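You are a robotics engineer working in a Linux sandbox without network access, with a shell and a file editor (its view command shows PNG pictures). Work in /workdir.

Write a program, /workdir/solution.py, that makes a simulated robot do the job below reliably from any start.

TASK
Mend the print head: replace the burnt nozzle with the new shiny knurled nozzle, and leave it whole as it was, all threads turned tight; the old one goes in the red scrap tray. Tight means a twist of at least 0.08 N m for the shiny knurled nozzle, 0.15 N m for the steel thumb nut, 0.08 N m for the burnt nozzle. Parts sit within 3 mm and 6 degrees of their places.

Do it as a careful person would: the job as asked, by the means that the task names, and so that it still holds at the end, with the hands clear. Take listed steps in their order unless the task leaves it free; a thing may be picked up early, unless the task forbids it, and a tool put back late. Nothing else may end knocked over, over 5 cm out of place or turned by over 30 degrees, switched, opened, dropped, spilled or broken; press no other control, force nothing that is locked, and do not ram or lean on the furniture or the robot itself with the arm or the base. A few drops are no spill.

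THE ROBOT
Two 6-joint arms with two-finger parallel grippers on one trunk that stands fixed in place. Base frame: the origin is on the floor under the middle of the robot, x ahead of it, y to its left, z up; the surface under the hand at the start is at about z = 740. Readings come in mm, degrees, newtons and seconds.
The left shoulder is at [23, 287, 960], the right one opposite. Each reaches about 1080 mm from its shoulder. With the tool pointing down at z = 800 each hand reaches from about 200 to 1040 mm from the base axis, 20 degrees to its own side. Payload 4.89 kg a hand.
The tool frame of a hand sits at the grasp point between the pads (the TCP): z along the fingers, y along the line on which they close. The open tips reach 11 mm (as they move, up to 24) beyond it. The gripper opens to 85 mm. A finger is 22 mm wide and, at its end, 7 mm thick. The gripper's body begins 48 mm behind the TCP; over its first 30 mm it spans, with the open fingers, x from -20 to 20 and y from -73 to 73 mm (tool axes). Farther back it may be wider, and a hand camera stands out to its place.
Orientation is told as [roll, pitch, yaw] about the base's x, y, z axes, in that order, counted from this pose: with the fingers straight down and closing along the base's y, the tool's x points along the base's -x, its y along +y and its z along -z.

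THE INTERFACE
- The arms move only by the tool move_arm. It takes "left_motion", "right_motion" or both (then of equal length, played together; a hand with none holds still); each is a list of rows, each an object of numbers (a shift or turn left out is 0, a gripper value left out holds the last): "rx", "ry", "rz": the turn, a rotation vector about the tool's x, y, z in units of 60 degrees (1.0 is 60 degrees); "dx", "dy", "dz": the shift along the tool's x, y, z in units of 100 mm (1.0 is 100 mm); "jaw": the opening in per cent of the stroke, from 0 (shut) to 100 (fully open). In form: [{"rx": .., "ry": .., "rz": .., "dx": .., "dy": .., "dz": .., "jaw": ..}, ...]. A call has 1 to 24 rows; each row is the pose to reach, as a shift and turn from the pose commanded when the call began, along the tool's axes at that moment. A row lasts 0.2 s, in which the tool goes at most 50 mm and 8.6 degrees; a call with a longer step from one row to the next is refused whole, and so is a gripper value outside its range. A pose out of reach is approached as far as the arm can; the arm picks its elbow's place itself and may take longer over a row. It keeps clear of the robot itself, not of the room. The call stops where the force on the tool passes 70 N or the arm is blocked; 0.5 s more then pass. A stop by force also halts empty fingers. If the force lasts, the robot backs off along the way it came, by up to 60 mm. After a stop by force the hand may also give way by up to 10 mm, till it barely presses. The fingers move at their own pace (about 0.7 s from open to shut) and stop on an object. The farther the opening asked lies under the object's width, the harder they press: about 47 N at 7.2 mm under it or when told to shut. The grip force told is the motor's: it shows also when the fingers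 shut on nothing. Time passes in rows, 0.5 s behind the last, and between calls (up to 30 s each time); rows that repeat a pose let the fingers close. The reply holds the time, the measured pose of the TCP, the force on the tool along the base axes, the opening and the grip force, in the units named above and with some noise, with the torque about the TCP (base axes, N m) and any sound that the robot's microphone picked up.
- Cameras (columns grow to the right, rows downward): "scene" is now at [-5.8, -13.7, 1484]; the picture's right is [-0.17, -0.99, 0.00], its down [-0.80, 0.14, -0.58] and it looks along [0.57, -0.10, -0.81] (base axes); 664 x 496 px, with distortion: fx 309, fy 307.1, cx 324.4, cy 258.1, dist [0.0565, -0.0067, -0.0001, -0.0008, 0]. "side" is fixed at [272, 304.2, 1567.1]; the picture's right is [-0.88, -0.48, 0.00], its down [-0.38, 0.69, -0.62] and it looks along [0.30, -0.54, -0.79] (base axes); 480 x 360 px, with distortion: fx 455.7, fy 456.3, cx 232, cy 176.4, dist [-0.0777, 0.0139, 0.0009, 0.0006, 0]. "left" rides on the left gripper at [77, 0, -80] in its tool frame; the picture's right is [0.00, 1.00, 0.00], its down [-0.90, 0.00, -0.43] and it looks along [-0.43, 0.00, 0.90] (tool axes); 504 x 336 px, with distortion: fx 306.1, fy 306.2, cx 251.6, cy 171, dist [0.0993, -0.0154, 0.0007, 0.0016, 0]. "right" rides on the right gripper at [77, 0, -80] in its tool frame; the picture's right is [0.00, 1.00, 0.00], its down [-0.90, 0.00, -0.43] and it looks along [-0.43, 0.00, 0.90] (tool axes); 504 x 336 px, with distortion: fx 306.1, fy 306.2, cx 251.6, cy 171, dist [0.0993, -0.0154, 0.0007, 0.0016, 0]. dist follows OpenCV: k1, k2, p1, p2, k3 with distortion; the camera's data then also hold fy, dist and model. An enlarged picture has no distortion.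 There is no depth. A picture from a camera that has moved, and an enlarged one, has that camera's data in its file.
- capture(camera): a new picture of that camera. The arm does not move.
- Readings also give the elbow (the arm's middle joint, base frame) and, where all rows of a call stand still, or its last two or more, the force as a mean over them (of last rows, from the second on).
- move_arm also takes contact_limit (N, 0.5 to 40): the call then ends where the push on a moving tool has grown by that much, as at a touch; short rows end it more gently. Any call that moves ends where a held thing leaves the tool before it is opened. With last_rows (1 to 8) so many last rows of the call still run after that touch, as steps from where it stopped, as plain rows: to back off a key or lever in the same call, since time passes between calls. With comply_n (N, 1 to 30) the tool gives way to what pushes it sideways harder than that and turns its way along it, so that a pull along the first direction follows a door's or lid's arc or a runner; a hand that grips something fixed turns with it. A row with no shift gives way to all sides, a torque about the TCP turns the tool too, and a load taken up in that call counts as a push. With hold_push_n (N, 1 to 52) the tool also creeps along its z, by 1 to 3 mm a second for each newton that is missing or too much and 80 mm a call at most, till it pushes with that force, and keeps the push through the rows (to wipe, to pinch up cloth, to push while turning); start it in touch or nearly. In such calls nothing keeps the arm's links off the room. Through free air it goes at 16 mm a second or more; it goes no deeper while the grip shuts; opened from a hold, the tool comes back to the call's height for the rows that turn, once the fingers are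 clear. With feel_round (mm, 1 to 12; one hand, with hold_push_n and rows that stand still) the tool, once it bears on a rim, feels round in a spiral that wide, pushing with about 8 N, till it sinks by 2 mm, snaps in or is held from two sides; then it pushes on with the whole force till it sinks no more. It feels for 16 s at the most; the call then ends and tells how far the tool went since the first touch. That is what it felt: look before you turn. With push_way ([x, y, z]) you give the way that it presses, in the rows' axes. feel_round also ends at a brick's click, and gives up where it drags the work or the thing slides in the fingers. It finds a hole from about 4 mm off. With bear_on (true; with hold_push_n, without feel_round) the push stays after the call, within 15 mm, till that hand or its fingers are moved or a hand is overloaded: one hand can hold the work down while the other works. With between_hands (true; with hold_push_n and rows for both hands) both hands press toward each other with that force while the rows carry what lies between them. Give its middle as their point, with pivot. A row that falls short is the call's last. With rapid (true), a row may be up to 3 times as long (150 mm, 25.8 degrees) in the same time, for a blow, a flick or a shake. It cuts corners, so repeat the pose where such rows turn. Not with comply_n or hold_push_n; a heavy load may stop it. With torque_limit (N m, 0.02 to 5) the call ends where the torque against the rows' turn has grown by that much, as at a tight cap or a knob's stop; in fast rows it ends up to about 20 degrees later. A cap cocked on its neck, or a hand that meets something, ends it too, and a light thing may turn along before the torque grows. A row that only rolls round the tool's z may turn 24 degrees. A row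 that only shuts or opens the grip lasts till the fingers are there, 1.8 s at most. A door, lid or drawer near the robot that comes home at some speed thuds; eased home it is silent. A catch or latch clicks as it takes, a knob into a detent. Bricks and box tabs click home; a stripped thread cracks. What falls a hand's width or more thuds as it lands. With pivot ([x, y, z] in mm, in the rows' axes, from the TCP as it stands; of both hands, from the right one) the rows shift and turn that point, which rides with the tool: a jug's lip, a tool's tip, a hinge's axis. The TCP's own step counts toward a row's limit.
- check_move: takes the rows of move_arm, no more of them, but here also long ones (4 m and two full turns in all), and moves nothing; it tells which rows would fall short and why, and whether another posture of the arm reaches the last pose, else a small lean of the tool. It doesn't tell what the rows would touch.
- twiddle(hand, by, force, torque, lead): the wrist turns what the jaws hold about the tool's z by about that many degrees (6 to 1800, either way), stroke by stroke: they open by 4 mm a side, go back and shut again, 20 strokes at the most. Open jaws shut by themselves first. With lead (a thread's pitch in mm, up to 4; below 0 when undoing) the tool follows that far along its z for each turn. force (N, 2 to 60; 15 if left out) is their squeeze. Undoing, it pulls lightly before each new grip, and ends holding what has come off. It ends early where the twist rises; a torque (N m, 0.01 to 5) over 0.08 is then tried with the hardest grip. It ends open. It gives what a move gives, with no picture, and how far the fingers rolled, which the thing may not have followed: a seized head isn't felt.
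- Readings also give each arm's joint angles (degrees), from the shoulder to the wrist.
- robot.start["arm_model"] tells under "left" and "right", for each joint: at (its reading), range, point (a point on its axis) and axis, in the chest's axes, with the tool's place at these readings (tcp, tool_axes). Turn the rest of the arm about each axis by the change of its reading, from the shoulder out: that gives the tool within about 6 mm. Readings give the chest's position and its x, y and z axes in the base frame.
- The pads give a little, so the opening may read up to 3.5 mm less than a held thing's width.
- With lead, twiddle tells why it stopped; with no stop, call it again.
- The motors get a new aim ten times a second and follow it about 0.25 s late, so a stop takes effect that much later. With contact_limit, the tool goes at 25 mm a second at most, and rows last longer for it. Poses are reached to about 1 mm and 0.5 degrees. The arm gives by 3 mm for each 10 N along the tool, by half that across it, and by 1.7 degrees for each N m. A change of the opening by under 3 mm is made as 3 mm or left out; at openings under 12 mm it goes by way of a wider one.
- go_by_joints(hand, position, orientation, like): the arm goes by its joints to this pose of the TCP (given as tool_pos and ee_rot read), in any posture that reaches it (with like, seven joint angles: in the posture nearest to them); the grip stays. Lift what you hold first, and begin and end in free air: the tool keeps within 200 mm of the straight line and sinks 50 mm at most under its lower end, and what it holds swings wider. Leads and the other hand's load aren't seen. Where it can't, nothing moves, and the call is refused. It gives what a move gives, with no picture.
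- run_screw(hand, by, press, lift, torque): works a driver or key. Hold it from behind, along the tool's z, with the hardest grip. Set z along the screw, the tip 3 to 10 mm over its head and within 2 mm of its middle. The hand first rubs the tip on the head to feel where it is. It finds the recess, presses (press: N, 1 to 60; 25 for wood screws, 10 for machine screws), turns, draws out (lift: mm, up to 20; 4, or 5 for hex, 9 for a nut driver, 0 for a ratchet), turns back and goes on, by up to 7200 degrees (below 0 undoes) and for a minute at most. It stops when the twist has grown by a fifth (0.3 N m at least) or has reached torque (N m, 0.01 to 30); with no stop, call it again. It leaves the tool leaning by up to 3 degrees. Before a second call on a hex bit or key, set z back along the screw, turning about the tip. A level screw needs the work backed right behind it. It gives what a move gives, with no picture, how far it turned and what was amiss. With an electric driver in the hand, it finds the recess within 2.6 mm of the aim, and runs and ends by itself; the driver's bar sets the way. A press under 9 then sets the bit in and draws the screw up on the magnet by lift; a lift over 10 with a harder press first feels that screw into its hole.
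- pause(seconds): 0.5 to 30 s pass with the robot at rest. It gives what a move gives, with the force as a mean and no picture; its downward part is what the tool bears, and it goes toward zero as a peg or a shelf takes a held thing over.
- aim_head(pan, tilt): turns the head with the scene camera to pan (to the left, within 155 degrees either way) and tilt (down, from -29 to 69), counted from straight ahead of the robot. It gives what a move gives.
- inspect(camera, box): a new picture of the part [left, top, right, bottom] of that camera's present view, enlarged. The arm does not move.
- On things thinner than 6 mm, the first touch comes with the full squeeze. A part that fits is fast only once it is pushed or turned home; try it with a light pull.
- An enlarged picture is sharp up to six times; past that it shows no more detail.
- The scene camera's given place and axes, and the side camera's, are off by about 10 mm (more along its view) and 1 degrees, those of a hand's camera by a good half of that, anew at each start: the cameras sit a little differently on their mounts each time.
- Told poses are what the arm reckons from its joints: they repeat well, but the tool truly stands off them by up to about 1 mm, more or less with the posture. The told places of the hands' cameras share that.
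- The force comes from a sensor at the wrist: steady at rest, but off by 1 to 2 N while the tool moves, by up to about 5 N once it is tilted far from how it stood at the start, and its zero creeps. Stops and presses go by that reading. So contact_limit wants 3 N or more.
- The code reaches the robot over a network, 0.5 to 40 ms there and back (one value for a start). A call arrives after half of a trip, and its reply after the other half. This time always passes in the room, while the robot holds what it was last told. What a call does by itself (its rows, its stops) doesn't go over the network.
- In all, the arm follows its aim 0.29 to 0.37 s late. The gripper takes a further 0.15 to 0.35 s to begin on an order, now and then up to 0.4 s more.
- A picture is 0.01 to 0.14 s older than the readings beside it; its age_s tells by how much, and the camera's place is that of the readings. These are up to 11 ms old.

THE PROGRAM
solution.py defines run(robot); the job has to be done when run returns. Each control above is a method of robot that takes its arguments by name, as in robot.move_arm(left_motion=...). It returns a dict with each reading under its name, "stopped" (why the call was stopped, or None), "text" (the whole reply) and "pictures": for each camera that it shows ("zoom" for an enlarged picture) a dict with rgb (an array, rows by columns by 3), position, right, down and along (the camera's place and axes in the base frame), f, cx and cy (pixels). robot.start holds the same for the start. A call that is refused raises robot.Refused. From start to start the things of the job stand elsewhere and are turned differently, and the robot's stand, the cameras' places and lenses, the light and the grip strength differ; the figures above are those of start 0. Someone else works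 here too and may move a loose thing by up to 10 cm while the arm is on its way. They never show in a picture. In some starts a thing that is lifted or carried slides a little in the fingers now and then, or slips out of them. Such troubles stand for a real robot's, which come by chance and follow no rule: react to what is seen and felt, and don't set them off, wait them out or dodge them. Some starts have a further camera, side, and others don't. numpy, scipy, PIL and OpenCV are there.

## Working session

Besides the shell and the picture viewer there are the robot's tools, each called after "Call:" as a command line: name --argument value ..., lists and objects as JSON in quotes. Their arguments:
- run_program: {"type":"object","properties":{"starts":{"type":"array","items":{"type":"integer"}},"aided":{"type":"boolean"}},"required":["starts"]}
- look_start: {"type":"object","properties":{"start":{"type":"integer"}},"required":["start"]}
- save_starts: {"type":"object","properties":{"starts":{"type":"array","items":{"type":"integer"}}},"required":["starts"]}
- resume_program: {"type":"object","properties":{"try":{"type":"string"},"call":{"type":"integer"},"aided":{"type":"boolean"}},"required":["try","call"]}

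Start 0 reads:
time_s: 0.0
left_tool_pos: [590.1, 134.8, 1114.4]
left_ee_rot: [0.0, 0.0, 0.0]
left_contact_force: [0.0, 0.1, 0.0]
left_moment: [0.0, 0.01, 0.0]
left_gripper_width: 85.3
left_finger_force: 0.0
left_joint angles: [15.4, 12.9, 0.0, 79.7, 92.6, 90.0, 15.4]
left_elbow: [150.0, 388.0, 1374.0]
right_tool_pos: [534.8, -359.6, 1063.5]
right_ee_rot: [0.0, -0.1, -0.1]
right_contact_force: [-0.1, -0.3, 0.1]
right_moment: [0.05, -0.02, 0.0]
right_gripper_width: 85.3
right_finger_force: 0.1
right_joint angles: [-9.0, -3.4, 0.0, 105.0, 101.7, 90.0, -8.9]
right_elbow: [37.0, -409.0, 1384.0]
chest position: [0.1, 0.1, 960.1]
chest axes: [[1.0, 0.0, 0.0], [0.0, 1.0, 0.0], [0.0, 0.0, 1.0]]
head pan, tilt: [-9.7, 54.5]
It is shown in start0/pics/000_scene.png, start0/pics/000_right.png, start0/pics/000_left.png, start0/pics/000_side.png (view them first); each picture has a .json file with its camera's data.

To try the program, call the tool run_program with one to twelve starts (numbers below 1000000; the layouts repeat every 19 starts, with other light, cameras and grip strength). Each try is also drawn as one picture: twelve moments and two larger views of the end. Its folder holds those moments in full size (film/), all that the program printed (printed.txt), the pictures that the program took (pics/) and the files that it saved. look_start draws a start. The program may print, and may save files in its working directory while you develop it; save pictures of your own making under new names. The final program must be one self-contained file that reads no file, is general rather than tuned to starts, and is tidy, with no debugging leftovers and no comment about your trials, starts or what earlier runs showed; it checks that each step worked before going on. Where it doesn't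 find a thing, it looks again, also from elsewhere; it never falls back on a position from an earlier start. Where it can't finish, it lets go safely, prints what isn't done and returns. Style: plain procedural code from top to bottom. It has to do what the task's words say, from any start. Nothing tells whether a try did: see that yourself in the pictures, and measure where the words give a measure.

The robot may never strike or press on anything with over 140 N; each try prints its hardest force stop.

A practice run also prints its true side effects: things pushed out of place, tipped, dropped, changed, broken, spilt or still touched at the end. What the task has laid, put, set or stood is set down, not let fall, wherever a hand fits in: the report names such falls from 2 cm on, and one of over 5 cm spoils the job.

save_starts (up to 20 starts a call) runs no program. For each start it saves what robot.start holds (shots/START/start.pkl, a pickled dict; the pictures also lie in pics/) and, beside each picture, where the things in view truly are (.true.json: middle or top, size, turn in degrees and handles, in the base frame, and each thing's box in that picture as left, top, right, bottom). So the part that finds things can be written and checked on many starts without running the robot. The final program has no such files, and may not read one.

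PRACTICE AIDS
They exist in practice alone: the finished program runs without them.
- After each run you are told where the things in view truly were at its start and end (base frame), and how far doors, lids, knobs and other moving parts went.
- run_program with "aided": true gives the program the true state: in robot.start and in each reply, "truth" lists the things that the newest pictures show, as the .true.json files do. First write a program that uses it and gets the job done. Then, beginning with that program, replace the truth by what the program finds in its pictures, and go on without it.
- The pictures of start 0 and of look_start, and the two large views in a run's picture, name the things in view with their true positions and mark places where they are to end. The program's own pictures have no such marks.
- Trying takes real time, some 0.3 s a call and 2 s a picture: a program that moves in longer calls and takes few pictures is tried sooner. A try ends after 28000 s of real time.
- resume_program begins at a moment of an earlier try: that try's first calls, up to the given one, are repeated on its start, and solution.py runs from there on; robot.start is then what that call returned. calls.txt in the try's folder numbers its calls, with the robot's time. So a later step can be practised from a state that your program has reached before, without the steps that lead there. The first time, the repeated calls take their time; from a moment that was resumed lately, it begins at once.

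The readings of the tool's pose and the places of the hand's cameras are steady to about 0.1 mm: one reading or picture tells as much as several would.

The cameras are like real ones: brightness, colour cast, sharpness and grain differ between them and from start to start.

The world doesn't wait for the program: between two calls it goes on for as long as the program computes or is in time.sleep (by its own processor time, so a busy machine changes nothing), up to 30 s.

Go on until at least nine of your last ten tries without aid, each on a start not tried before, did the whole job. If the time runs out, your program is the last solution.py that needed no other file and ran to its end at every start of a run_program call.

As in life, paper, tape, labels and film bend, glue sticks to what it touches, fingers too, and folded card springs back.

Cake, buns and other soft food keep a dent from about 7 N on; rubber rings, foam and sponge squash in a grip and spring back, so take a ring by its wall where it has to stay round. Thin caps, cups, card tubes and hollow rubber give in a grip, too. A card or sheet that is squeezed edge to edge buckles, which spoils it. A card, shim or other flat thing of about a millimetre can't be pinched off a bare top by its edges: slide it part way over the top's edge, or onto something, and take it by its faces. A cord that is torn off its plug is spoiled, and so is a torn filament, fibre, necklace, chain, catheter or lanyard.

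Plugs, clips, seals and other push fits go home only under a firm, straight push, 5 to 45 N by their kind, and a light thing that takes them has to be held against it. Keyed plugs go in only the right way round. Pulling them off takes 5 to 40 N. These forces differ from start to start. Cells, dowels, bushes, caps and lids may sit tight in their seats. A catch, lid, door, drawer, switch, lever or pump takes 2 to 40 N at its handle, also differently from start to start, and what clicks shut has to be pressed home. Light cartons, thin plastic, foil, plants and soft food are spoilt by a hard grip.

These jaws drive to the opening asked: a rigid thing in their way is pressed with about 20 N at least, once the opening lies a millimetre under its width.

```bash
cd /workdir; ls -laR . | head -50; cat start0/pics/*.json; nproc; free -g; python3 --version
```

```text
.:
total 16
drwxr-xr-x  4 agent agent 4096 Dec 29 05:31 .
drwxr-xr-x 22 root  root  4096 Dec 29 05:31 ..
drwxr-xr-x  2 agent agent 4096 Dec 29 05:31 pics
drwxr-xr-x  3 agent agent 4096 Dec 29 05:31 start0

./pics:
total 8
drwxr-xr-x 2 agent agent 4096 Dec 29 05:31 .
drwxr-xr-x 4 agent agent 4096 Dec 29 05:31 ..

./start0:
total 12
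drwxr-xr-x 3 agent agent 4096 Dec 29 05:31 .
drwxr-xr-x 4 agent agent 4096 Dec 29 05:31 ..
drwxr-xr-x 2 agent agent 4096 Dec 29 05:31 pics

./start0/pics:
total 1412
drwxr-xr-x 2 agent agent   4096 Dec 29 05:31 .
drwxr-xr-x 3 agent agent   4096 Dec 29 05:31 ..
-rw-r--r-- 1 agent agent    270 Jan  1  1970 000_left.json
-rw-r--r-- 1 agent agent 260746 Jan  1  1970 000_left.png
-rw-r--r-- 1 agent agent    271 Jan  1  1970 000_right.json
-rw-r--r-- 1 agent agent 285793 Jan  1  1970 000_right.png
-rw-r--r-- 1 agent agent    276 Jan  1  1970 000_scene.json
-rw-r--r-- 1 agent agent 537408 Jan  1  1970 000_scene.png
-rw-r--r-- 1 agent agent    275 Jan  1  1970 000_side.json
-rw-r--r-- 1 agent agent 330406 Jan  1  1970 000_side.png
{"position": [514.4, 135.0, 1194.5], "right": [0.0001, 1.0, -0.0001], "down": [0.9021, -0.0, 0.4314], "along": [0.4314, -0.0001, -0.9021], "f": 306.1, "cx": 251.6, "cy": 171.0, "fy": 306.2, "dist": [0.0993, -0.0154, 0.0007, 0.0016, 0], "model": "radial", "age_s": 0.049}{"position": [456.3, -359.2, 1143.8], "right": [0.0013, 1.0, -0.0002], "down": [0.902, -0.001, 0.4318], "along": [0.4318, -0.0008, -0.902], "f": 306.1, "cx": 251.6, "cy": 171.0, "fy": 306.2, "dist": [0.0993, -0.0154, 0.0007, 0.0016, 0], "model": "radial", "age_s": 0.033}{"position": [-5.8, -13.7, 1484.0], "right": [-0.1684, -0.9857, 0.0], "down": [-0.8027, 0.1372, -0.5804], "along": [0.5721, -0.0978, -0.8143], "f": 309.0, "cx": 324.4, "cy": 258.1, "fy": 307.1, "dist": [0.0565, -0.0067, -0.0001, -0.0008, 0], "model": "radial", "age_s": 0.038}{"position": [272.0, 304.2, 1567.1], "right": [-0.8784, -0.4779, 0.0], "down": [-0.3755, 0.6903, -0.6184], "along": [0.2955, -0.5432, -0.7858], "f": 455.7, "cx": 232.0, "cy": 176.4, "fy": 456.3, "dist": [-0.0777, 0.0139, 0.0009, 0.0006, 0], "model": "radial",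 "age_s": 0.084}2
               total        used        free      shared  buff/cache   available
Mem:               3           0           3           0           0           3
Swap:              0           0           0
Python 3.13.15
```

View /workdir/start0/pics/000_scene.png

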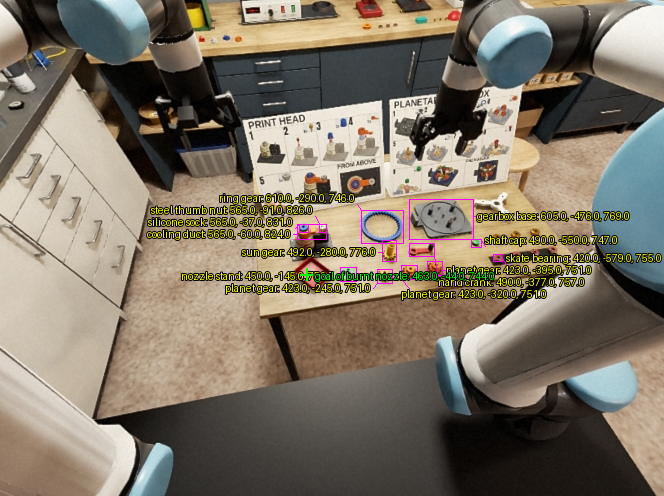

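View /workdir/start0/pics/000_right.png

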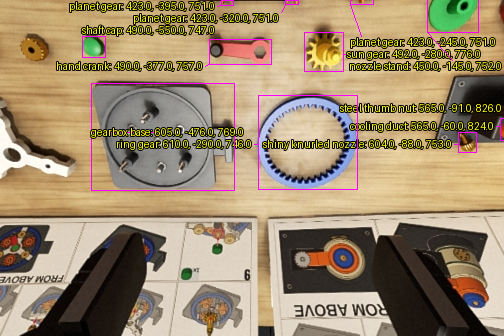

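View /workdir/start0/pics/000_left.png

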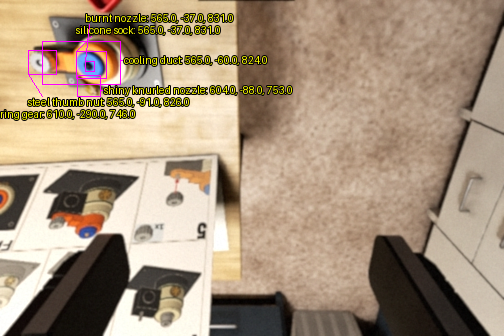

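View /workdir/start0/pics/000_side.png

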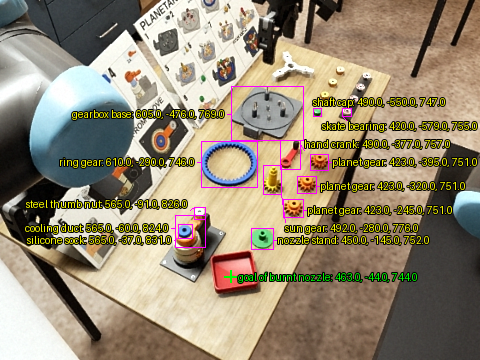

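Call:
save_starts --starts '[0,1,2,3,4,5,6,7,8,9,10,11,12,13,14,15,16,17,18]'

```text
shots/0: start.pkl, pics/000_scene.true.json, pics/000_right.true.json, pics/000_left.true.json, pics/000_side.true.json
shots/1: start.pkl, pics/000_scene.true.json, pics/000_right.true.json, pics/000_left.true.json, pics/000_side.true.json
shots/2: start.pkl, pics/000_scene.true.json, pics/000_right.true.json, pics/000_left.true.json, pics/000_side.true.json
shots/3: start.pkl, pics/000_scene.true.json, pics/000_right.true.json, pics/000_left.true.json, pics/000_side.true.json
shots/4: start.pkl, pics/000_scene.true.json, pics/000_right.true.json, pics/000_left.true.json, pics/000_side.true.json
shots/5: start.pkl, pics/000_scene.true.json, pics/000_right.true.json, pics/000_left.true.json, pics/000_side.true.json
shots/6: start.pkl, pics/000_scene.true.json, pics/000_right.true.json, pics/000_left.true.json, pics/000_side.true.json
shots/7: start.pkl, pics/000_scene.true.json, pics/000_right.true.json, pics/000_left.true.json, pics/000_side.true.json
shots/8: start.pkl, pics/000_scene.true.json, pics/000_right.true.json, pics/000_left.true.json, pics/000_side.true.json
shots/9: start.pkl, pics/000_scene.true.json, pics/000_right.true.json, pics/000_left.true.json, pics/000_side.true.json
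shots/10: start.pkl, pics/000_scene.true.json, pics/000_right.true.json, pics/000_left.true.json, pics/000_side.true.json
shots/11: start.pkl, pics/000_scene.true.json, pics/000_right.true.json, pics/000_left.true.json, pics/000_side.true.json
shots/12: start.pkl, pics/000_scene.true.json, pics/000_right.true.json, pics/000_left.true.json, pics/000_side.true.json
shots/13: start.pkl, pics/000_scene.true.json, pics/000_right.true.json, pics/000_left.true.json, pics/000_side.true.json
shots/14: start.pkl, pics/000_scene.true.json, pics/000_right.true.json, pics/000_left.true.json, pics/000_side.true.json
shots/15: start.pkl, pics/000_scene.true.json, pics/000_right.true.json, pics/000_left.true.json, pics/000_side.true.json
shots/16: start.pkl, pics/000_scene.true.json, pics/000_right.true.json, pics/000_left.true.json, pics/000_side.true.json
shots/17: start.pkl, pics/000_scene.true.json, pics/000_right.true.json, pics/000_left.true.json, pics/000_side.true.json
shots/18: start.pkl, pics/000_scene.true.json, pics/000_right.true.json, pics/000_left.true.json, pics/000_side.true.json
```

Call:
look_start --start 1

```text
time_s: 0.0
left_tool_pos: [643.6, 441.6, 1031.9]
left_ee_rot: [0.0, 0.0, 0.1]
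left_contact_force: [0.0, -0.1, -0.1]
left_moment: [0.02, 0.01, 0.0]
left_gripper_width: 85.1
left_finger_force: 0.1
left_joint angles: [-15.4, 12.2, 0.0, 92.8, 104.9, 90.0, -15.4]
left_elbow: [147.9, 437.0, 1374.7]
right_tool_pos: [543.4, -137.5, 1118.0]
right_ee_rot: [-0.1, 0.0, -0.1]
right_contact_force: [-0.3, -0.3, 0.0]
right_moment: [0.04, -0.04, 0.0]
right_gripper_width: 85.1
right_finger_force: 0.0
right_joint angles: [16.5, 7.1, 0.0, 86.1, 93.2, 90.1, 16.6]
right_elbow: [108.1, -398.0, 1382.0]
chest position: [0.1, -0.1, 960.0]
chest axes: [[1.0, 0.0, 0.0], [0.0, 1.0, 0.0], [0.0, 0.0, 1.0]]
head pan, tilt: [12.9, 51.1]
pictures: runs/002_start1/pics/000_scene.png, runs/002_start1/pics/000_right.png, runs/002_start1/pics/000_left.png, runs/002_start1/pics/000_side.png
```

```bash
cd /workdir; ls shots/0 shots/0/pics; cat shots/0/pics/000_left.true.json; echo; cat shots/0/pics/000_side.true.json; echo; python3 -c "
import pickle
s=pickle.load(open('shots/0/start.pkl','rb'))
for k,v in s.items():
    if k!='pictures': print(k,':',v)
for k,v in s['pictures'].items(): print(k,{a:(b if a!='rgb' else b.shape) for a,b in v.items()})
"
```

```text
shots/0:
pics
start.pkl

shots/0/pics:
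000_left.json
000_left.png
000_left.true.json
000_right.json
000_right.png
000_right.true.json
000_scene.json
000_scene.png
000_scene.true.json
000_side.json
000_side.png
000_side.true.json
{"time_s": 0.0, "things": [{"name": "cooling duct", "centre": [565.0, -60.0, 824.0], "size": [85.0, 40.0, 21.0], "yaw": -90.0, "tilt": 0, "foot_top_z": [814.0, 835.0], "box": [42, 41, 120, 84]}, {"name": "shiny knurled nozzle", "centre": [604.0, -88.0, 753.0], "size": [15.0, 15.0, 33.0], "yaw": -50.0, "tilt": 90, "foot_top_z": [745.0, 762.0], "box": [77, 75, 100, 96]}, {"name": "silicone sock", "centre": [565.0, -37.0, 831.0], "size": [30.0, 30.0, 25.0], "yaw": -90.0, "tilt": 0, "foot_top_z": [818.0, 843.0], "box": [76, 51, 106, 78]}, {"name": "steel thumb nut", "centre": [565.0, -91.0, 826.0], "size": [22.0, 22.0, 15.0], "yaw": -90.0, "tilt": 0, "foot_top_z": [819.0, 834.0], "box": [28, 50, 56, 74]}, {"name": "burnt nozzle", "centre": [565.0, -37.0, 831.0], "size": [15.0, 15.0, 33.0], "yaw": -90.0, "tilt": 0, "foot_top_z": [814.0, 847.0], "box": [85, 61, 94, 71]}, {"name": "red scrap tray", "top": [463.0, -44.0, 744.0], "size": [76.0, 66.0], "yaw": 38.0}, {"name": "sun gear", "centre": [492.0, -280.0, 776.0], "size": [41.0, 41.0, 72.0], "yaw": -90.0, "tilt": 0, "foot_top_z": [740.0, 812.0]}, {"name": "hand crank", "centre": [490.0, -377.0, 757.0], "size": [71.0, 26.0, 33.0], "yaw": -94.0, "tilt": 0, "foot_top_z": [740.0, 773.0]}, {"name": "ring gear", "centre": [610.0, -290.0, 746.0], "size": [132.0, 132.0, 12.0], "yaw": -90.0, "tilt": 0, "foot_top_z": [740.0, 752.0], "box": [-17, 74, -6, 123]}, {"name": "planet gear", "centre": [423.0, -395.0, 751.0], "size": [41.0, 41.0, 23.0], "yaw": -68.0, "tilt": 0, "foot_top_z": [740.0, 763.0]}, {"name": "planet gear", "centre": [423.0, -320.0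, 751.0], "size": [41.0, 41.0, 23.0], "yaw": -79.0, "tilt": 0, "foot_top_z": [740.0, 763.0]}, {"name": "gearbox base", "centre": [605.0, -476.0, 769.0], "size": [174.0, 146.0, 58.0], "yaw": -90.0, "tilt": 0, "foot_top_z": [740.0, 798.0]}, {"name": "planet gear", "centre": [423.0, -245.0, 751.0], "size": [41.0, 41.0, 23.0], "yaw": -90.0, "tilt": 0, "foot_top_z": [740.0, 763.0]}, {"name": "shaft cap", "centre": [490.0, -550.0, 747.0], "size": [20.0, 20.0, 14.0], "yaw": 90.0, "tilt": 0, "foot_top_z": [740.0, 754.0]}, {"name": "nozzle stand", "centre": [450.0, -145.0, 752.0], "size": [48.0, 48.0, 24.0], "yaw": -90.0, "tilt": 0, "foot_top_z": [740.0, 764.0]}, {"name": "skate bearing", "centre": [420.0, -579.0, 755.0], "size": [22.0, 22.0, 7.0], "yaw": -90.0, "tilt": 0, "foot_top_z": [752.0, 759.0]}]}
{"time_s": 0.0, "things": [{"name": "cooling duct", "centre": [565.0, -60.0, 824.0], "size": [85.0, 40.0, 21.0], "yaw": -90.0, "tilt": 0, "foot_top_z": [814.0, 835.0], "box": [175, 215, 205, 247]}, {"name": "shiny knurled nozzle", "centre": [604.0, -88.0, 753.0], "size": [15.0, 15.0, 33.0], "yaw": -50.0, "tilt": 90, "foot_top_z": [745.0, 762.0]}, {"name": "silicone sock", "centre": [565.0, -37.0, 831.0], "size": [30.0, 30.0, 25.0], "yaw": -90.0, "tilt": 0, "foot_top_z": [818.0, 843.0], "box": [178, 224, 192, 238]}, {"name": "steel thumb nut", "centre": [565.0, -91.0, 826.0], "size": [22.0, 22.0, 15.0], "yaw": -90.0, "tilt": 0, "foot_top_z": [819.0, 834.0], "box": [194, 207, 205, 219]}, {"name": "burnt nozzle", "centre": [565.0, -37.0, 831.0], "size": [15.0, 15.0, 33.0], "yaw": -90.0, "tilt": 0, "foot_top_z": [814.0, 847.0]}, {"name": "red scrap tray", "top": [463.0, -44.0, 744.0], "size": [76.0, 66.0], "yaw": 38.0}, {"name": "sun gear", "centre": [492.0, -280.0, 776.0], "size": [41.0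, 41.0, 72.0], "yaw": -90.0, "tilt": 0, "foot_top_z": [740.0, 812.0], "box": [263, 165, 281, 194]}, {"name": "hand crank", "centre": [490.0, -377.0, 757.0], "size": [71.0, 26.0, 33.0], "yaw": -94.0, "tilt": 0, "foot_top_z": [740.0, 773.0], "box": [280, 140, 300, 169]}, {"name": "ring gear", "centre": [610.0, -290.0, 746.0], "size": [132.0, 132.0, 12.0], "yaw": -90.0, "tilt": 0, "foot_top_z": [740.0, 752.0], "box": [201, 141, 257, 187]}, {"name": "planet gear", "centre": [423.0, -395.0, 751.0], "size": [41.0, 41.0, 23.0], "yaw": -68.0, "tilt": 0, "foot_top_z": [740.0, 763.0], "box": [310, 154, 328, 170]}, {"name": "planet gear", "centre": [423.0, -320.0, 751.0], "size": [41.0, 41.0, 23.0], "yaw": -79.0, "tilt": 0, "foot_top_z": [740.0, 763.0], "box": [297, 176, 316, 193]}, {"name": "gearbox base", "centre": [605.0, -476.0, 769.0], "size": [174.0, 146.0, 58.0], "yaw": -90.0, "tilt": 0, "foot_top_z": [740.0, 798.0], "box": [231, 86, 303, 140]}, {"name": "planet gear", "centre": [423.0, -245.0, 751.0], "size": [41.0, 41.0, 23.0], "yaw": -90.0, "tilt": 0, "foot_top_z": [740.0, 763.0], "box": [283, 199, 303, 217]}, {"name": "shaft cap", "centre": [490.0, -550.0, 747.0], "size": [20.0, 20.0, 14.0], "yaw": 90.0, "tilt": 0, "foot_top_z": [740.0, 754.0], "box": [313, 108, 321, 116]}, {"name": "nozzle stand", "centre": [450.0, -145.0, 752.0], "size": [48.0, 48.0, 24.0], "yaw": -90.0, "tilt": 0, "foot_top_z": [740.0, 764.0], "box": [251, 228, 273, 249]}, {"name": "skate bearing", "centre": [420.0, -579.0, 755.0], "size": [22.0, 22.0, 7.0], "yaw": -90.0, "tilt": 0, "foot_top_z": [752.0, 759.0], "box": [342, 108, 351, 116]}]}
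stopped : None
text : time_s: 0.0
left_tool_pos: [590.1, 134.8, 1114.4]
left_ee_rot: [0.0, 0.0, 0.0]
left_contact_force: [0.0, 0.1, 0.0]
left_moment: [0.0, 0.01, 0.0]
left_gripper_width: 85.3
left_finger_force: 0.0
left_joint angles: [15.4, 12.9, 0.0, 79.7, 92.6, 90.0, 15.4]
left_elbow: [150.0, 388.0, 1374.0]
right_tool_pos: [534.8, -359.6, 1063.5]
right_ee_rot: [0.0, -0.1, -0.1]
right_contact_force: [-0.1, -0.3, 0.1]
right_moment: [0.05, -0.02, 0.0]
right_gripper_width: 85.3
right_finger_force: 0.1
right_joint angles: [-9.0, -3.4, 0.0, 105.0, 101.7, 90.0, -8.9]
right_elbow: [37.0, -409.0, 1384.0]
chest position: [0.1, 0.1, 960.1]
chest axes: [[1.0, 0.0, 0.0], [0.0, 1.0, 0.0], [0.0, 0.0, 1.0]]
head pan, tilt: [-9.7, 54.5]
time_s : 0.0
left_tool_pos : [590.1, 134.8, 1114.4]
left_ee_rot : [0.0, 0.0, 0.0]
left_contact_force : [0.0, 0.1, 0.0]
left_moment : [0.0, 0.01, 0.0]
left_gripper_width : 85.3
left_finger_force : 0.0
left_joint angles : [15.4, 12.9, 0.0, 79.7, 92.6, 90.0, 15.4]
left_elbow : [150.0, 388.0, 1374.0]
right_tool_pos : [534.8, -359.6, 1063.5]
right_ee_rot : [0.0, -0.1, -0.1]
right_contact_force : [-0.1, -0.3, 0.1]
right_moment : [0.05, -0.02, 0.0]
right_gripper_width : 85.3
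right_finger_force : 0.1
right_joint angles : [-9.0, -3.4, 0.0, 105.0, 101.7, 90.0, -8.9]
right_elbow : [37.0, -409.0, 1384.0]
chest position : [0.1, 0.1, 960.1]
chest axes : [[1.0, 0.0, 0.0], [0.0, 1.0, 0.0], [0.0, 0.0, 1.0]]
head pan, tilt : [-9.7, 54.5]
arm_model : {'left': {'at': [15.42, 12.92, 0.01, 79.68, 92.65, 90.0, 15.42], 'range': [[-170.0, 170.0], [-95.0, 112.0], [0.0, 0.0], [2.0, 164.0], [-66.0, 273.0], [-170.0, 170.0], [-175.0, 175.0]], 'point': [[60.0, 420.0, 0.0], [23.3, 287.0, 0.0], [23.3, 287.0, 0.0], [149.8, 388.0, 414.2], [527.3, 283.8, 396.4], [493.5, 161.4, 396.4], [589.9, 134.8, 296.5]], 'axis': [[0.0, 0.0, -1.0], [0.2659, 0.964, 0.0], [0.0, 0.0, 0.0], [0.2659, 0.964, 0.0], [-0.2659, -0.964, 0.0], [0.964, -0.2659, 0.0007], [-0.0007, 0.0003, 1.0]], 'slides': [False, False, False, False, False, False, False], 'tcp': [590.0, 134.8, 154.4], 'tool_axes': [[-1.0, 0.0001, -0.0007], [0.0001, 1.0, -0.0003], [0.0007, -0.0003, -1.0]]}, 'right': {'at': [-8.99, -3.36, 0.0, 105.0, 101.73, 90.02, -8.94], 'range': [[-170.0, 170.0], [-95.0, 112.0], [0.0, 0.0], [2.0, 164.0], [-66.0, 273.0], [-170.0, 170.0], [-175.0, 175.0]], 'point': [[60.0, -420.0, 0.0], [81.6, -283.7, 0.0], [81.6, -283.7, 0.0], [36.5, -409.2, 424.3], [415.7, -469.2, 345.2], [435.6, -343.8, 345.2], [534.5, -359.5, 245.3]], 'axis': [[0.0, 0.0, 1.0], [0.1563, 0.9877, 0.0], [0.0, 0.0, 0.0], [0.1563, 0.9877, 0.0], [-0.1563, -0.9877, 0.0], [-0.9877, 0.1563, -0.0014], [0.0014, -0.0006, -1.0]], 'slides': [False, False, False, False, False, False, False], 'tcp': [534.7, -359.6, 103.3], 'tool_axes': [[-1.0, 0.001, -0.0014], [0.001, 1.0, -0.0006], [0.0014, -0.0006, -1.0]]}}
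scene {'position': array([  -5.8,  -13.7, 1484. ]), 'right': array([-0.1684, -0.9857,  0.    ]), 'down': array([-0.8027,  0.1372, -0.5804]), 'along': array([ 0.5721, -0.0978, -0.8143]), 'f': 309.0, 'cx': 324.4, 'cy': 258.1, 'fy': 307.1, 'dist': array([ 0.0565, -0.0067, -0.0001, -0.0008,  0.    ]), 'model': 'radial', 'age_s': 0.038, 'rgb': (496, 664, 3)}
right {'position': array([ 456.3, -359.2, 1143.8]), 'right': array([ 1.3e-03,  1.0e+00, -2.0e-04]), 'down': array([ 0.902 , -0.001 ,  0.4318]), 'along': array([ 4.318e-01, -8.000e-04, -9.020e-01]), 'f': 306.1, 'cx': 251.6, 'cy': 171.0, 'fy': 306.2, 'dist': array([ 0.0993, -0.0154,  0.0007,  0.0016,  0.    ]), 'model': 'radial', 'age_s': 0.033, 'rgb': (336, 504, 3)}
left {'position': array([ 514.4,  135. , 1194.5]), 'right': array([ 1.e-04,  1.e+00, -1.e-04]), 'down': array([ 0.9021, -0.    ,  0.4314]), 'along': array([ 4.314e-01, -1.000e-04, -9.021e-01]), 'f': 306.1, 'cx': 251.6, 'cy': 171.0, 'fy': 306.2, 'dist': array([ 0.0993, -0.0154,  0.0007,  0.0016,  0.    ]), 'model': 'radial', 'age_s': 0.049, 'rgb': (336, 504, 3)}
side {'position': array([ 272. ,  304.2, 1567.1]), 'right': array([-0.8784, -0.4779,  0.    ]), 'down': array([-0.3755,  0.6903, -0.6184]), 'along': array([ 0.2955, -0.5432, -0.7858]), 'f': 455.7, 'cx': 232.0, 'cy': 176.4, 'fy': 456.3, 'dist': array([-0.0777,  0.0139,  0.0009,  0.0006,  0.    ]), 'model': 'radial', 'age_s': 0.084, 'rgb': (360, 480, 3)}
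```

View /workdir/runs/002_start1/pics/000_scene.png

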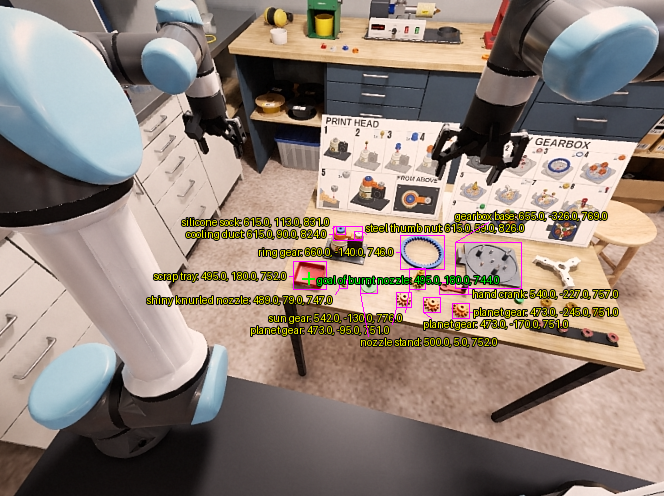

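```bash
cd /workdir; cat > tab.py <<'E'
import json,glob,pickle,sys
for s in range(19):
    T={}
    for f in glob.glob(f'shots/{s}/pics/*.true.json'):
        for t in json.load(open(f))['things']:
            T.setdefault(t['name'],t)
    st=pickle.load(open(f'shots/{s}/start.pkl','rb'))
    print('---',s,st['left_tool_pos'],st['right_tool_pos'],st['head pan, tilt'],list(st['pictures']), st['chest position'])
    for n in T:
        if any(k in n for k in ['nozzle','sock','nut','duct','tray','ring']):
            t=T[n]
            if 'bearing' in n: continue
            print('   ',n.ljust(22),t.get('centre',t.get('top')),t['size'],t['yaw'],t.get('tilt'),t.get('foot_top_z'))
    if s==0: print(T.keys())
E
python3 tab.py
```

```text
--- 0 [590.1, 134.8, 1114.4] [534.8, -359.6, 1063.5] [-9.7, 54.5] ['scene', 'right', 'left', 'side'] [0.1, 0.1, 960.1]
    cooling duct           [565.0, -60.0, 824.0] [85.0, 40.0, 21.0] -90.0 0 [814.0, 835.0]
    shiny knurled nozzle   [604.0, -88.0, 753.0] [15.0, 15.0, 33.0] -50.0 90 [745.0, 762.0]
    silicone sock          [565.0, -37.0, 831.0] [30.0, 30.0, 25.0] -90.0 0 [818.0, 843.0]
    steel thumb nut        [565.0, -91.0, 826.0] [22.0, 22.0, 15.0] -90.0 0 [819.0, 834.0]
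    burnt nozzle           [565.0, -37.0, 831.0] [15.0, 15.0, 33.0] -90.0 0 [814.0, 847.0]
    red scrap tray         [463.0, -44.0, 744.0] [76.0, 66.0] 38.0 None None
    ring gear              [610.0, -290.0, 746.0] [132.0, 132.0, 12.0] -90.0 0 [740.0, 752.0]
    nozzle stand           [450.0, -145.0, 752.0] [48.0, 48.0, 24.0] -90.0 0 [740.0, 764.0]
dict_keys(['cooling duct', 'shiny knurled nozzle', 'silicone sock', 'steel thumb nut', 'burnt nozzle', 'red scrap tray', 'sun gear', 'hand crank', 'ring gear', 'planet gear', 'gearbox base', 'shaft cap', 'nozzle stand', 'skate bearing'])
--- 1 [643.6, 441.6, 1031.9] [543.4, -137.5, 1118.0] [12.9, 51.1] ['scene', 'right', 'left', 'side'] [0.1, -0.1, 960.0]
    cooling duct           [615.0, 90.0, 824.0] [85.0, 40.0, 21.0] -90.0 0 [814.0, 835.0]
    shiny knurled nozzle   [489.0, 79.0, 747.0] [15.0, 15.0, 33.0] 51.0 90 [740.0, 755.0]
    silicone sock          [615.0, 113.0, 831.0] [30.0, 30.0, 25.0] -90.0 0 [818.0, 843.0]
    steel thumb nut        [615.0, 59.0, 826.0] [22.0, 22.0, 15.0] -90.0 0 [819.0, 834.0]
    burnt nozzle           [615.0, 113.0, 831.0] [15.0, 15.0, 33.0] -90.0 0 [814.0, 847.0]
    red scrap tray         [495.0, 180.0, 744.0] [76.0, 66.0] -90.0 None None
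    ring gear              [660.0, -140.0, 746.0] [132.0, 132.0, 12.0] -90.0 0 [740.0, 752.0]
    nozzle stand           [500.0, 5.0, 752.0] [48.0, 48.0, 24.0] -90.0 0 [740.0, 764.0]
    scrap tray             [495.0, 180.0, 752.0] [85.0, 75.0, 24.0] -90.0 0 [740.0, 764.0]
--- 2 [653.9, 234.8, 1040.3] [569.3, -208.8, 1074.1] [-0.4, 48.8] ['scene', 'right', 'left', 'side'] [0.0, 0.1, 960.0]
    cooling duct           [665.0, -10.0, 824.0] [85.0, 40.0, 21.0] -90.0 0 [814.0, 835.0]
    shiny knurled nozzle   [757.0, -95.0, 747.0] [15.0, 15.0, 33.0] -66.0 90 [740.0, 755.0]
    silicone sock          [665.0, 13.0, 831.0] [30.0, 30.0, 25.0] -90.0 0 [818.0, 843.0]
    steel thumb nut        [665.0, -41.0, 826.0] [22.0, 22.0, 15.0] -90.0 0 [819.0, 834.0]
    burnt nozzle           [665.0, 13.0, 831.0] [15.0, 15.0, 33.0] -90.0 0 [814.0, 847.0]
    red scrap tray         [548.0, 43.0, 744.0] [76.0, 66.0] -95.0 None None
    nozzle stand           [550.0, -95.0, 752.0] [48.0, 48.0, 24.0] -90.0 0 [740.0, 764.0]
    ring gear              [710.0, -240.0, 746.0] [132.0, 132.0, 12.0] -90.0 0 [740.0, 752.0]
    scrap tray             [548.0, 43.0, 752.0] [85.0, 75.0, 24.0] -95.0 0 [740.0, 764.0]
--- 3 [611.8, 317.6, 1075.4] [552.6, -249.5, 1058.0] [22.4, 48.6] ['scene', 'right', 'left', 'side'] [0.0, 0.1, 959.9]
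    cooling duct           [615.0, -10.0, 824.0] [85.0, 40.0, 21.0] -90.0 0 [814.0, 835.0]
    shiny knurled nozzle   [567.0, -96.0, 747.0] [15.0, 15.0, 33.0] 179.0 90 [740.0, 755.0]
    silicone sock          [615.0, 13.0, 831.0] [30.0, 30.0, 25.0] -90.0 0 [818.0, 843.0]
    steel thumb nut        [615.0, -41.0, 826.0] [22.0, 22.0, 15.0] -90.0 0 [819.0, 834.0]
    burnt nozzle           [615.0, 13.0, 831.0] [15.0, 15.0, 33.0] -90.0 0 [814.0, 847.0]
    red scrap tray         [632.0, 106.0, 744.0] [76.0, 66.0] -90.0 None None
    ring gear              [660.0, -240.0, 746.0] [132.0, 132.0, 12.0] -90.0 0 [740.0, 752.0]
    nozzle stand           [500.0, -95.0, 752.0] [48.0, 48.0, 24.0] -90.0 0 [740.0, 764.0]
    scrap tray             [632.0, 106.0, 752.0] [85.0, 75.0, 24.0] -90.0 0 [740.0, 764.0]
--- 4 [504.4, 244.0, 1075.9] [572.3, -168.1, 1089.5] [6.5, 51.1] ['scene', 'right', 'left', 'side'] [-0.0, 0.0, 960.0]
    cooling duct           [615.0, 40.0, 824.0] [85.0, 40.0, 21.0] -90.0 0 [814.0, 835.0]
    shiny knurled nozzle   [621.0, -64.0, 747.0] [15.0, 15.0, 33.0] -143.0 90 [740.0, 755.0]
    silicone sock          [615.0, 63.0, 831.0] [30.0, 30.0, 25.0] -90.0 0 [818.0, 843.0]
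    steel thumb nut        [615.0, 9.0, 826.0] [22.0, 22.0, 15.0] -90.0 0 [819.0, 834.0]
    burnt nozzle           [615.0, 63.0, 831.0] [15.0, 15.0, 33.0] -90.0 0 [814.0, 847.0]
    red scrap tray         [513.0, 79.0, 744.0] [76.0, 66.0] 113.0 None None
    ring gear              [660.0, -190.0, 746.0] [132.0, 132.0, 12.0] -90.0 0 [740.0, 752.0]
    scrap tray             [513.0, 79.0, 752.0] [85.0, 75.0, 24.0] 113.0 0 [740.0, 764.0]
    nozzle stand           [500.0, -45.0, 752.0] [48.0, 48.0, 24.0] -90.0 0 [740.0, 764.0]
--- 5 [560.8, 390.2, 1121.0] [556.5, -68.7, 1103.5] [9.9, 54.8] ['scene', 'right', 'left', 'side'] [-0.1, -0.1, 959.9]
    cooling duct           [515.0, 140.0, 824.0] [85.0, 40.0, 21.0] -90.0 0 [814.0, 835.0]
    shiny knurled nozzle   [645.0, 116.0, 747.0] [15.0, 15.0, 33.0] -91.0 90 [740.0, 755.0]
    silicone sock          [515.0, 163.0, 831.0] [30.0, 30.0, 25.0] -90.0 0 [818.0, 843.0]
    steel thumb nut        [515.0, 109.0, 826.0] [22.0, 22.0, 15.0] -90.0 0 [819.0, 834.0]
    burnt nozzle           [515.0, 163.0, 831.0] [15.0, 15.0, 33.0] -90.0 0 [814.0, 847.0]
    red scrap tray         [424.0, 208.0, 744.0] [76.0, 66.0] -15.0 None None
    ring gear              [560.0, -90.0, 746.0] [132.0, 132.0, 12.0] -90.0 0 [740.0, 752.0]
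    nozzle stand           [400.0, 55.0, 752.0] [48.0, 48.0, 24.0] -90.0 0 [740.0, 764.0]
    scrap tray             [424.0, 208.0, 752.0] [85.0, 75.0, 24.0] -15.0 0 [740.0, 764.0]
--- 6 [497.6, 437.6, 1074.5] [560.2, -13.3, 1040.1] [11.4, 56.1] ['scene', 'right', 'left', 'side'] [-0.0, -0.0, 960.0]
    cooling duct           [515.0, 140.0, 824.0] [85.0, 40.0, 21.0] -90.0 0 [814.0, 835.0]
    shiny knurled nozzle   [370.0, 106.0, 747.0] [15.0, 15.0, 33.0] 146.0 90 [740.0, 755.0]
    silicone sock          [515.0, 163.0, 831.0] [30.0, 30.0, 25.0] -90.0 0 [818.0, 843.0]
    steel thumb nut        [515.0, 109.0, 826.0] [22.0, 22.0, 15.0] -90.0 0 [819.0, 834.0]
    burnt nozzle           [515.0, 163.0, 831.0] [15.0, 15.0, 33.0] -90.0 0 [814.0, 847.0]
    red scrap tray         [395.0, 230.0, 744.0] [76.0, 66.0] -90.0 None None
    ring gear              [560.0, -90.0, 746.0] [132.0, 132.0, 12.0] -90.0 0 [740.0, 752.0]
    nozzle stand           [400.0, 55.0, 752.0] [48.0, 48.0, 24.0] -90.0 0 [740.0, 764.0]
    scrap tray             [395.0, 230.0, 752.0] [85.0, 75.0, 24.0] -90.0 0 [740.0, 764.0]
--- 7 [583.1, 210.2, 1081.5] [495.5, -261.7, 1117.7] [-1.8, 45.8] ['scene', 'right', 'left', 'side'] [-0.2, -0.0, 960.0]
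    cooling duct           [615.0, -60.0, 824.0] [85.0, 40.0, 21.0] -90.0 0 [814.0, 835.0]
    shiny knurled nozzle   [671.0, -171.0, 747.0] [15.0, 15.0, 33.0] -101.0 90 [740.0, 755.0]
    silicone sock          [615.0, -37.0, 831.0] [30.0, 30.0, 25.0] -90.0 0 [818.0, 843.0]
    steel thumb nut        [615.0, -91.0, 826.0] [22.0, 22.0, 15.0] -90.0 0 [819.0, 834.0]
    burnt nozzle           [615.0, -37.0, 831.0] [15.0, 15.0, 33.0] -90.0 0 [814.0, 847.0]
    red scrap tray         [712.0, -43.0, 744.0] [76.0, 66.0] -103.0 None None
    nozzle stand           [500.0, -145.0, 752.0] [48.0, 48.0, 24.0] -90.0 0 [740.0, 764.0]
    ring gear              [660.0, -290.0, 746.0] [132.0, 132.0, 12.0] -90.0 0 [740.0, 752.0]
    scrap tray             [712.0, -43.0, 752.0] [85.0, 75.0, 24.0] -103.0 0 [740.0, 764.0]
--- 8 [519.7, 336.9, 1060.6] [616.0, -157.4, 1045.4] [13.8, 53.9] ['scene', 'right', 'left', 'side'] [0.0, -0.0, 960.0]
    cooling duct           [565.0, 90.0, 824.0] [85.0, 40.0, 21.0] -90.0 0 [814.0, 835.0]
    shiny knurled nozzle   [637.0, 8.0, 747.0] [15.0, 15.0, 33.0] 108.0 90 [740.0, 755.0]
    silicone sock          [565.0, 113.0, 831.0] [30.0, 30.0, 25.0] -90.0 0 [818.0, 843.0]
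    steel thumb nut        [565.0, 59.0, 826.0] [22.0, 22.0, 15.0] -90.0 0 [819.0, 834.0]
    burnt nozzle           [565.0, 113.0, 831.0] [15.0, 15.0, 33.0] -90.0 0 [814.0, 847.0]
    red scrap tray         [476.0, 119.0, 744.0] [76.0, 66.0] 174.0 None None
    ring gear              [610.0, -140.0, 746.0] [132.0, 132.0, 12.0] -90.0 0 [740.0, 752.0]
    nozzle stand           [450.0, 5.0, 752.0] [48.0, 48.0, 24.0] -90.0 0 [740.0, 764.0]
    scrap tray             [476.0, 119.0, 752.0] [85.0, 75.0, 24.0] 174.0 0 [740.0, 764.0]
--- 9 [526.5, 283.3, 1112.3] [545.2, -131.0, 1121.1] [-8.6, 61.1] ['scene', 'right', 'left', 'side'] [0.1, 0.0, 960.0]
    cooling duct           [465.0, 40.0, 824.0] [85.0, 40.0, 21.0] -90.0 0 [814.0, 835.0]
    shiny knurled nozzle   [408.0, -47.0, 747.0] [15.0, 15.0, 33.0] -177.0 90 [740.0, 755.0]
    silicone sock          [465.0, 63.0, 831.0] [30.0, 30.0, 25.0] -90.0 0 [818.0, 843.0]
    steel thumb nut        [465.0, 9.0, 826.0] [22.0, 22.0, 15.0] -90.0 0 [819.0, 834.0]
    burnt nozzle           [465.0, 63.0, 831.0] [15.0, 15.0, 33.0] -90.0 0 [814.0, 847.0]
    red scrap tray         [341.0, 75.0, 744.0] [76.0, 66.0] -90.0 None None
    ring gear              [510.0, -190.0, 746.0] [132.0, 132.0, 12.0] -90.0 0 [740.0, 752.0]
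    nozzle stand           [350.0, -45.0, 752.0] [48.0, 48.0, 24.0] -90.0 0 [740.0, 764.0]
--- 10 [604.5, 414.7, 1029.6] [554.7, -82.6, 1115.4] [6.7, 49.0] ['scene', 'right', 'left', 'side'] [0.1, -0.1, 959.9]
    cooling duct           [665.0, 90.0, 824.0] [85.0, 40.0, 21.0] -90.0 0 [814.0, 835.0]
    shiny knurled nozzle   [616.0, 206.0, 747.0] [15.0, 15.0, 33.0] -2.0 90 [740.0, 755.0]
    silicone sock          [665.0, 113.0, 831.0] [30.0, 30.0, 25.0] -90.0 0 [818.0, 843.0]
    steel thumb nut        [665.0, 59.0, 826.0] [22.0, 22.0, 15.0] -90.0 0 [819.0, 834.0]
    burnt nozzle           [665.0, 113.0, 831.0] [15.0, 15.0, 33.0] -90.0 0 [814.0, 847.0]
    red scrap tray         [532.0, 123.0, 744.0] [76.0, 66.0] 75.0 None None
    nozzle stand           [550.0, 5.0, 752.0] [48.0, 48.0, 24.0] -90.0 0 [740.0, 764.0]
    ring gear              [710.0, -140.0, 746.0] [132.0, 132.0, 12.0] -90.0 0 [740.0, 752.0]
    scrap tray             [532.0, 123.0, 752.0] [85.0, 75.0, 24.0] 75.0 0 [740.0, 764.0]
--- 11 [571.9, 267.0, 1047.9] [503.8, -246.3, 1054.1] [-7.7, 52.4] ['scene', 'right', 'left', 'side'] [-0.0, 0.0, 960.1]
    cooling duct           [665.0, -10.0, 824.0] [85.0, 40.0, 21.0] -90.0 0 [814.0, 835.0]
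    shiny knurled nozzle   [750.0, -39.0, 747.0] [15.0, 15.0, 33.0] -145.0 90 [740.0, 755.0]
    silicone sock          [665.0, 13.0, 831.0] [30.0, 30.0, 25.0] -90.0 0 [818.0, 843.0]
    steel thumb nut        [665.0, -41.0, 826.0] [22.0, 22.0, 15.0] -90.0 0 [819.0, 834.0]
    burnt nozzle           [665.0, 13.0, 831.0] [15.0, 15.0, 33.0] -90.0 0 [814.0, 847.0]
    red scrap tray         [549.0, 6.0, 744.0] [76.0, 66.0] -139.0 None None
    nozzle stand           [550.0, -95.0, 752.0] [48.0, 48.0, 24.0] -90.0 0 [740.0, 764.0]
    ring gear              [710.0, -240.0, 746.0] [132.0, 132.0, 12.0] -90.0 0 [740.0, 752.0]
    scrap tray             [549.0, 6.0, 752.0] [85.0, 75.0, 24.0] -139.0 0 [740.0, 764.0]
--- 12 [515.6, 219.1, 1116.6] [536.2, -163.3, 1054.3] [3.6, 54.2] ['scene', 'right', 'left', 'side'] [-0.0, 0.1, 960.1]
    cooling duct           [515.0, 40.0, 824.0] [85.0, 40.0, 21.0] -90.0 0 [814.0, 835.0]
    shiny knurled nozzle   [422.0, 93.0, 747.0] [15.0, 15.0, 33.0] -91.0 90 [740.0, 755.0]
    silicone sock          [515.0, 63.0, 831.0] [30.0, 30.0, 25.0] -90.0 0 [818.0, 843.0]
    steel thumb nut        [515.0, 9.0, 826.0] [22.0, 22.0, 15.0] -90.0 0 [819.0, 834.0]
    burnt nozzle           [515.0, 63.0, 831.0] [15.0, 15.0, 33.0] -90.0 0 [814.0, 847.0]
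    red scrap tray         [613.0, -4.0, 744.0] [76.0, 66.0] 5.0 None None
    ring gear              [560.0, -190.0, 746.0] [132.0, 132.0, 12.0] -90.0 0 [740.0, 752.0]
    scrap tray             [613.0, -4.0, 752.0] [85.0, 75.0, 24.0] 5.0 0 [740.0, 764.0]
    nozzle stand           [400.0, -45.0, 752.0] [48.0, 48.0, 24.0] -90.0 0 [740.0, 764.0]
--- 13 [618.4, 420.9, 1099.4] [587.9, -137.3, 1062.4] [19.1, 56.1] ['scene', 'right', 'left', 'side'] [-0.0, 0.1, 959.9]
    cooling duct           [515.0, 140.0, 824.0] [85.0, 40.0, 21.0] -90.0 0 [814.0, 835.0]
    shiny knurled nozzle   [570.0, 14.0, 747.0] [15.0, 15.0, 33.0] 111.0 90 [740.0, 755.0]
    silicone sock          [515.0, 163.0, 831.0] [30.0, 30.0, 25.0] -90.0 0 [818.0, 843.0]
    steel thumb nut        [515.0, 109.0, 826.0] [22.0, 22.0, 15.0] -90.0 0 [819.0, 834.0]
    red scrap tray         [417.0, 147.0, 744.0] [76.0, 66.0] -152.0 None None
    ring gear              [560.0, -90.0, 746.0] [132.0, 132.0, 12.0] -90.0 0 [740.0, 752.0]
    nozzle stand           [400.0, 55.0, 752.0] [48.0, 48.0, 24.0] -90.0 0 [740.0, 764.0]
--- 14 [498.1, 256.6, 1126.4] [530.9, -179.8, 1110.2] [3.9, 53.7] ['scene', 'right', 'left', 'side'] [-0.1, -0.1, 960.2]
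    cooling duct           [565.0, -10.0, 824.0] [85.0, 40.0, 21.0] -90.0 0 [814.0, 835.0]
    shiny knurled nozzle   [619.0, -122.0, 747.0] [15.0, 15.0, 33.0] -40.0 90 [740.0, 755.0]
    silicone sock          [565.0, 13.0, 831.0] [30.0, 30.0, 25.0] -90.0 0 [818.0, 843.0]
    steel thumb nut        [565.0, -41.0, 826.0] [22.0, 22.0, 15.0] -90.0 0 [819.0, 834.0]
    burnt nozzle           [565.0, 13.0, 831.0] [15.0, 15.0, 33.0] -90.0 0 [814.0, 847.0]
    red scrap tray         [445.0, 80.0, 744.0] [76.0, 66.0] -90.0 None None
    ring gear              [610.0, -240.0, 746.0] [132.0, 132.0, 12.0] -90.0 0 [740.0, 752.0]
    nozzle stand           [450.0, -95.0, 752.0] [48.0, 48.0, 24.0] -90.0 0 [740.0, 764.0]
    scrap tray             [445.0, 80.0, 752.0] [85.0, 75.0, 24.0] -90.0 0 [740.0, 764.0]
--- 15 [531.7, 268.5, 1057.7] [570.3, -230.9, 1113.2] [0.6, 53.2] ['scene', 'right', 'left', 'side'] [-0.2, 0.1, 959.9]
    cooling duct           [565.0, -10.0, 824.0] [85.0, 40.0, 21.0] -90.0 0 [814.0, 835.0]
    shiny knurled nozzle   [664.0, 5.0, 747.0] [15.0, 15.0, 33.0] 112.0 90 [740.0, 755.0]
    silicone sock          [565.0, 13.0, 831.0] [30.0, 30.0, 25.0] -90.0 0 [818.0, 843.0]
    steel thumb nut        [565.0, -41.0, 826.0] [22.0, 22.0, 15.0] -90.0 0 [819.0, 834.0]
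    burnt nozzle           [565.0, 13.0, 831.0] [15.0, 15.0, 33.0] -90.0 0 [814.0, 847.0]
    red scrap tray         [462.0, 48.0, 744.0] [76.0, 66.0] -132.0 None None
    ring gear              [610.0, -240.0, 746.0] [132.0, 132.0, 12.0] -90.0 0 [740.0, 752.0]
    scrap tray             [462.0, 48.0, 752.0] [85.0, 75.0, 24.0] -132.0 0 [740.0, 764.0]
    nozzle stand           [450.0, -95.0, 752.0] [48.0, 48.0, 24.0] -90.0 0 [740.0, 764.0]
--- 16 [514.0, 222.9, 1107.7] [515.0, -221.6, 1119.6] [12.2, 68.1] ['scene', 'right', 'left', 'side'] [-0.1, 0.1, 960.0]
    cooling duct           [515.0, -10.0, 824.0] [85.0, 40.0, 21.0] -90.0 0 [814.0, 835.0]
    shiny knurled nozzle   [481.0, -113.0, 747.0] [15.0, 15.0, 33.0] -7.0 90 [740.0, 755.0]
    silicone sock          [515.0, 13.0, 831.0] [30.0, 30.0, 25.0] -90.0 0 [818.0, 843.0]
    steel thumb nut        [515.0, -41.0, 826.0] [22.0, 22.0, 15.0] -90.0 0 [819.0, 834.0]
    burnt nozzle           [515.0, 13.0, 831.0] [15.0, 15.0, 33.0] -90.0 0 [814.0, 847.0]
    red scrap tray         [384.0, 21.0, 744.0] [76.0, 66.0] 5.0 None None
    ring gear              [560.0, -240.0, 746.0] [132.0, 132.0, 12.0] -90.0 0 [740.0, 752.0]
    nozzle stand           [400.0, -95.0, 752.0] [48.0, 48.0, 24.0] -90.0 0 [740.0, 764.0]
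    scrap tray             [384.0, 21.0, 752.0] [85.0, 75.0, 24.0] 5.0 0 [740.0, 764.0]
--- 17 [700.7, 287.3, 1034.5] [544.6, -238.7, 1062.8] [-2.8, 48.1] ['scene', 'right', 'left', 'side'] [-0.2, -0.1, 960.1]
    cooling duct           [665.0, -60.0, 824.0] [85.0, 40.0, 21.0] -90.0 0 [814.0, 835.0]
    shiny knurled nozzle   [557.0, -65.0, 747.0] [15.0, 15.0, 33.0] -150.0 90 [740.0, 755.0]
    silicone sock          [665.0, -37.0, 831.0] [30.0, 30.0, 25.0] -90.0 0 [818.0, 843.0]
    steel thumb nut        [665.0, -91.0, 826.0] [22.0, 22.0, 15.0] -90.0 0 [819.0, 834.0]
    burnt nozzle           [665.0, -37.0, 831.0] [15.0, 15.0, 33.0] -90.0 0 [814.0, 847.0]
    red scrap tray         [758.0, -93.0, 744.0] [76.0, 66.0] 169.0 None None
    nozzle stand           [550.0, -145.0, 752.0] [48.0, 48.0, 24.0] -90.0 0 [740.0, 764.0]
    ring gear              [710.0, -290.0, 746.0] [132.0, 132.0, 12.0] -90.0 0 [740.0, 752.0]
    scrap tray             [758.0, -93.0, 752.0] [85.0, 75.0, 24.0] 169.0 0 [740.0, 764.0]
--- 18 [598.8, 331.7, 1074.7] [532.6, -175.3, 1129.0] [-2.9, 59.4] ['scene', 'right', 'left', 'side'] [0.1, 0.0, 960.0]
    cooling duct           [465.0, -10.0, 824.0] [85.0, 40.0, 21.0] -90.0 0 [814.0, 835.0]
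    shiny knurled nozzle   [411.0, 123.0, 747.0] [15.0, 15.0, 33.0] 65.0 90 [740.0, 755.0]
    silicone sock          [465.0, 13.0, 831.0] [30.0, 30.0, 25.0] -90.0 0 [818.0, 843.0]
    steel thumb nut        [465.0, -41.0, 826.0] [22.0, 22.0, 15.0] -90.0 0 [819.0, 834.0]
    burnt nozzle           [465.0, 13.0, 831.0] [15.0, 15.0, 33.0] -90.0 0 [814.0, 847.0]
    red scrap tray         [345.0, 80.0, 744.0] [76.0, 66.0] -90.0 None None
    ring gear              [510.0, -240.0, 746.0] [132.0, 132.0, 12.0] -90.0 0 [740.0, 752.0]
    nozzle stand           [350.0, -95.0, 752.0] [48.0, 48.0, 24.0] -90.0 0 [740.0, 764.0]
```

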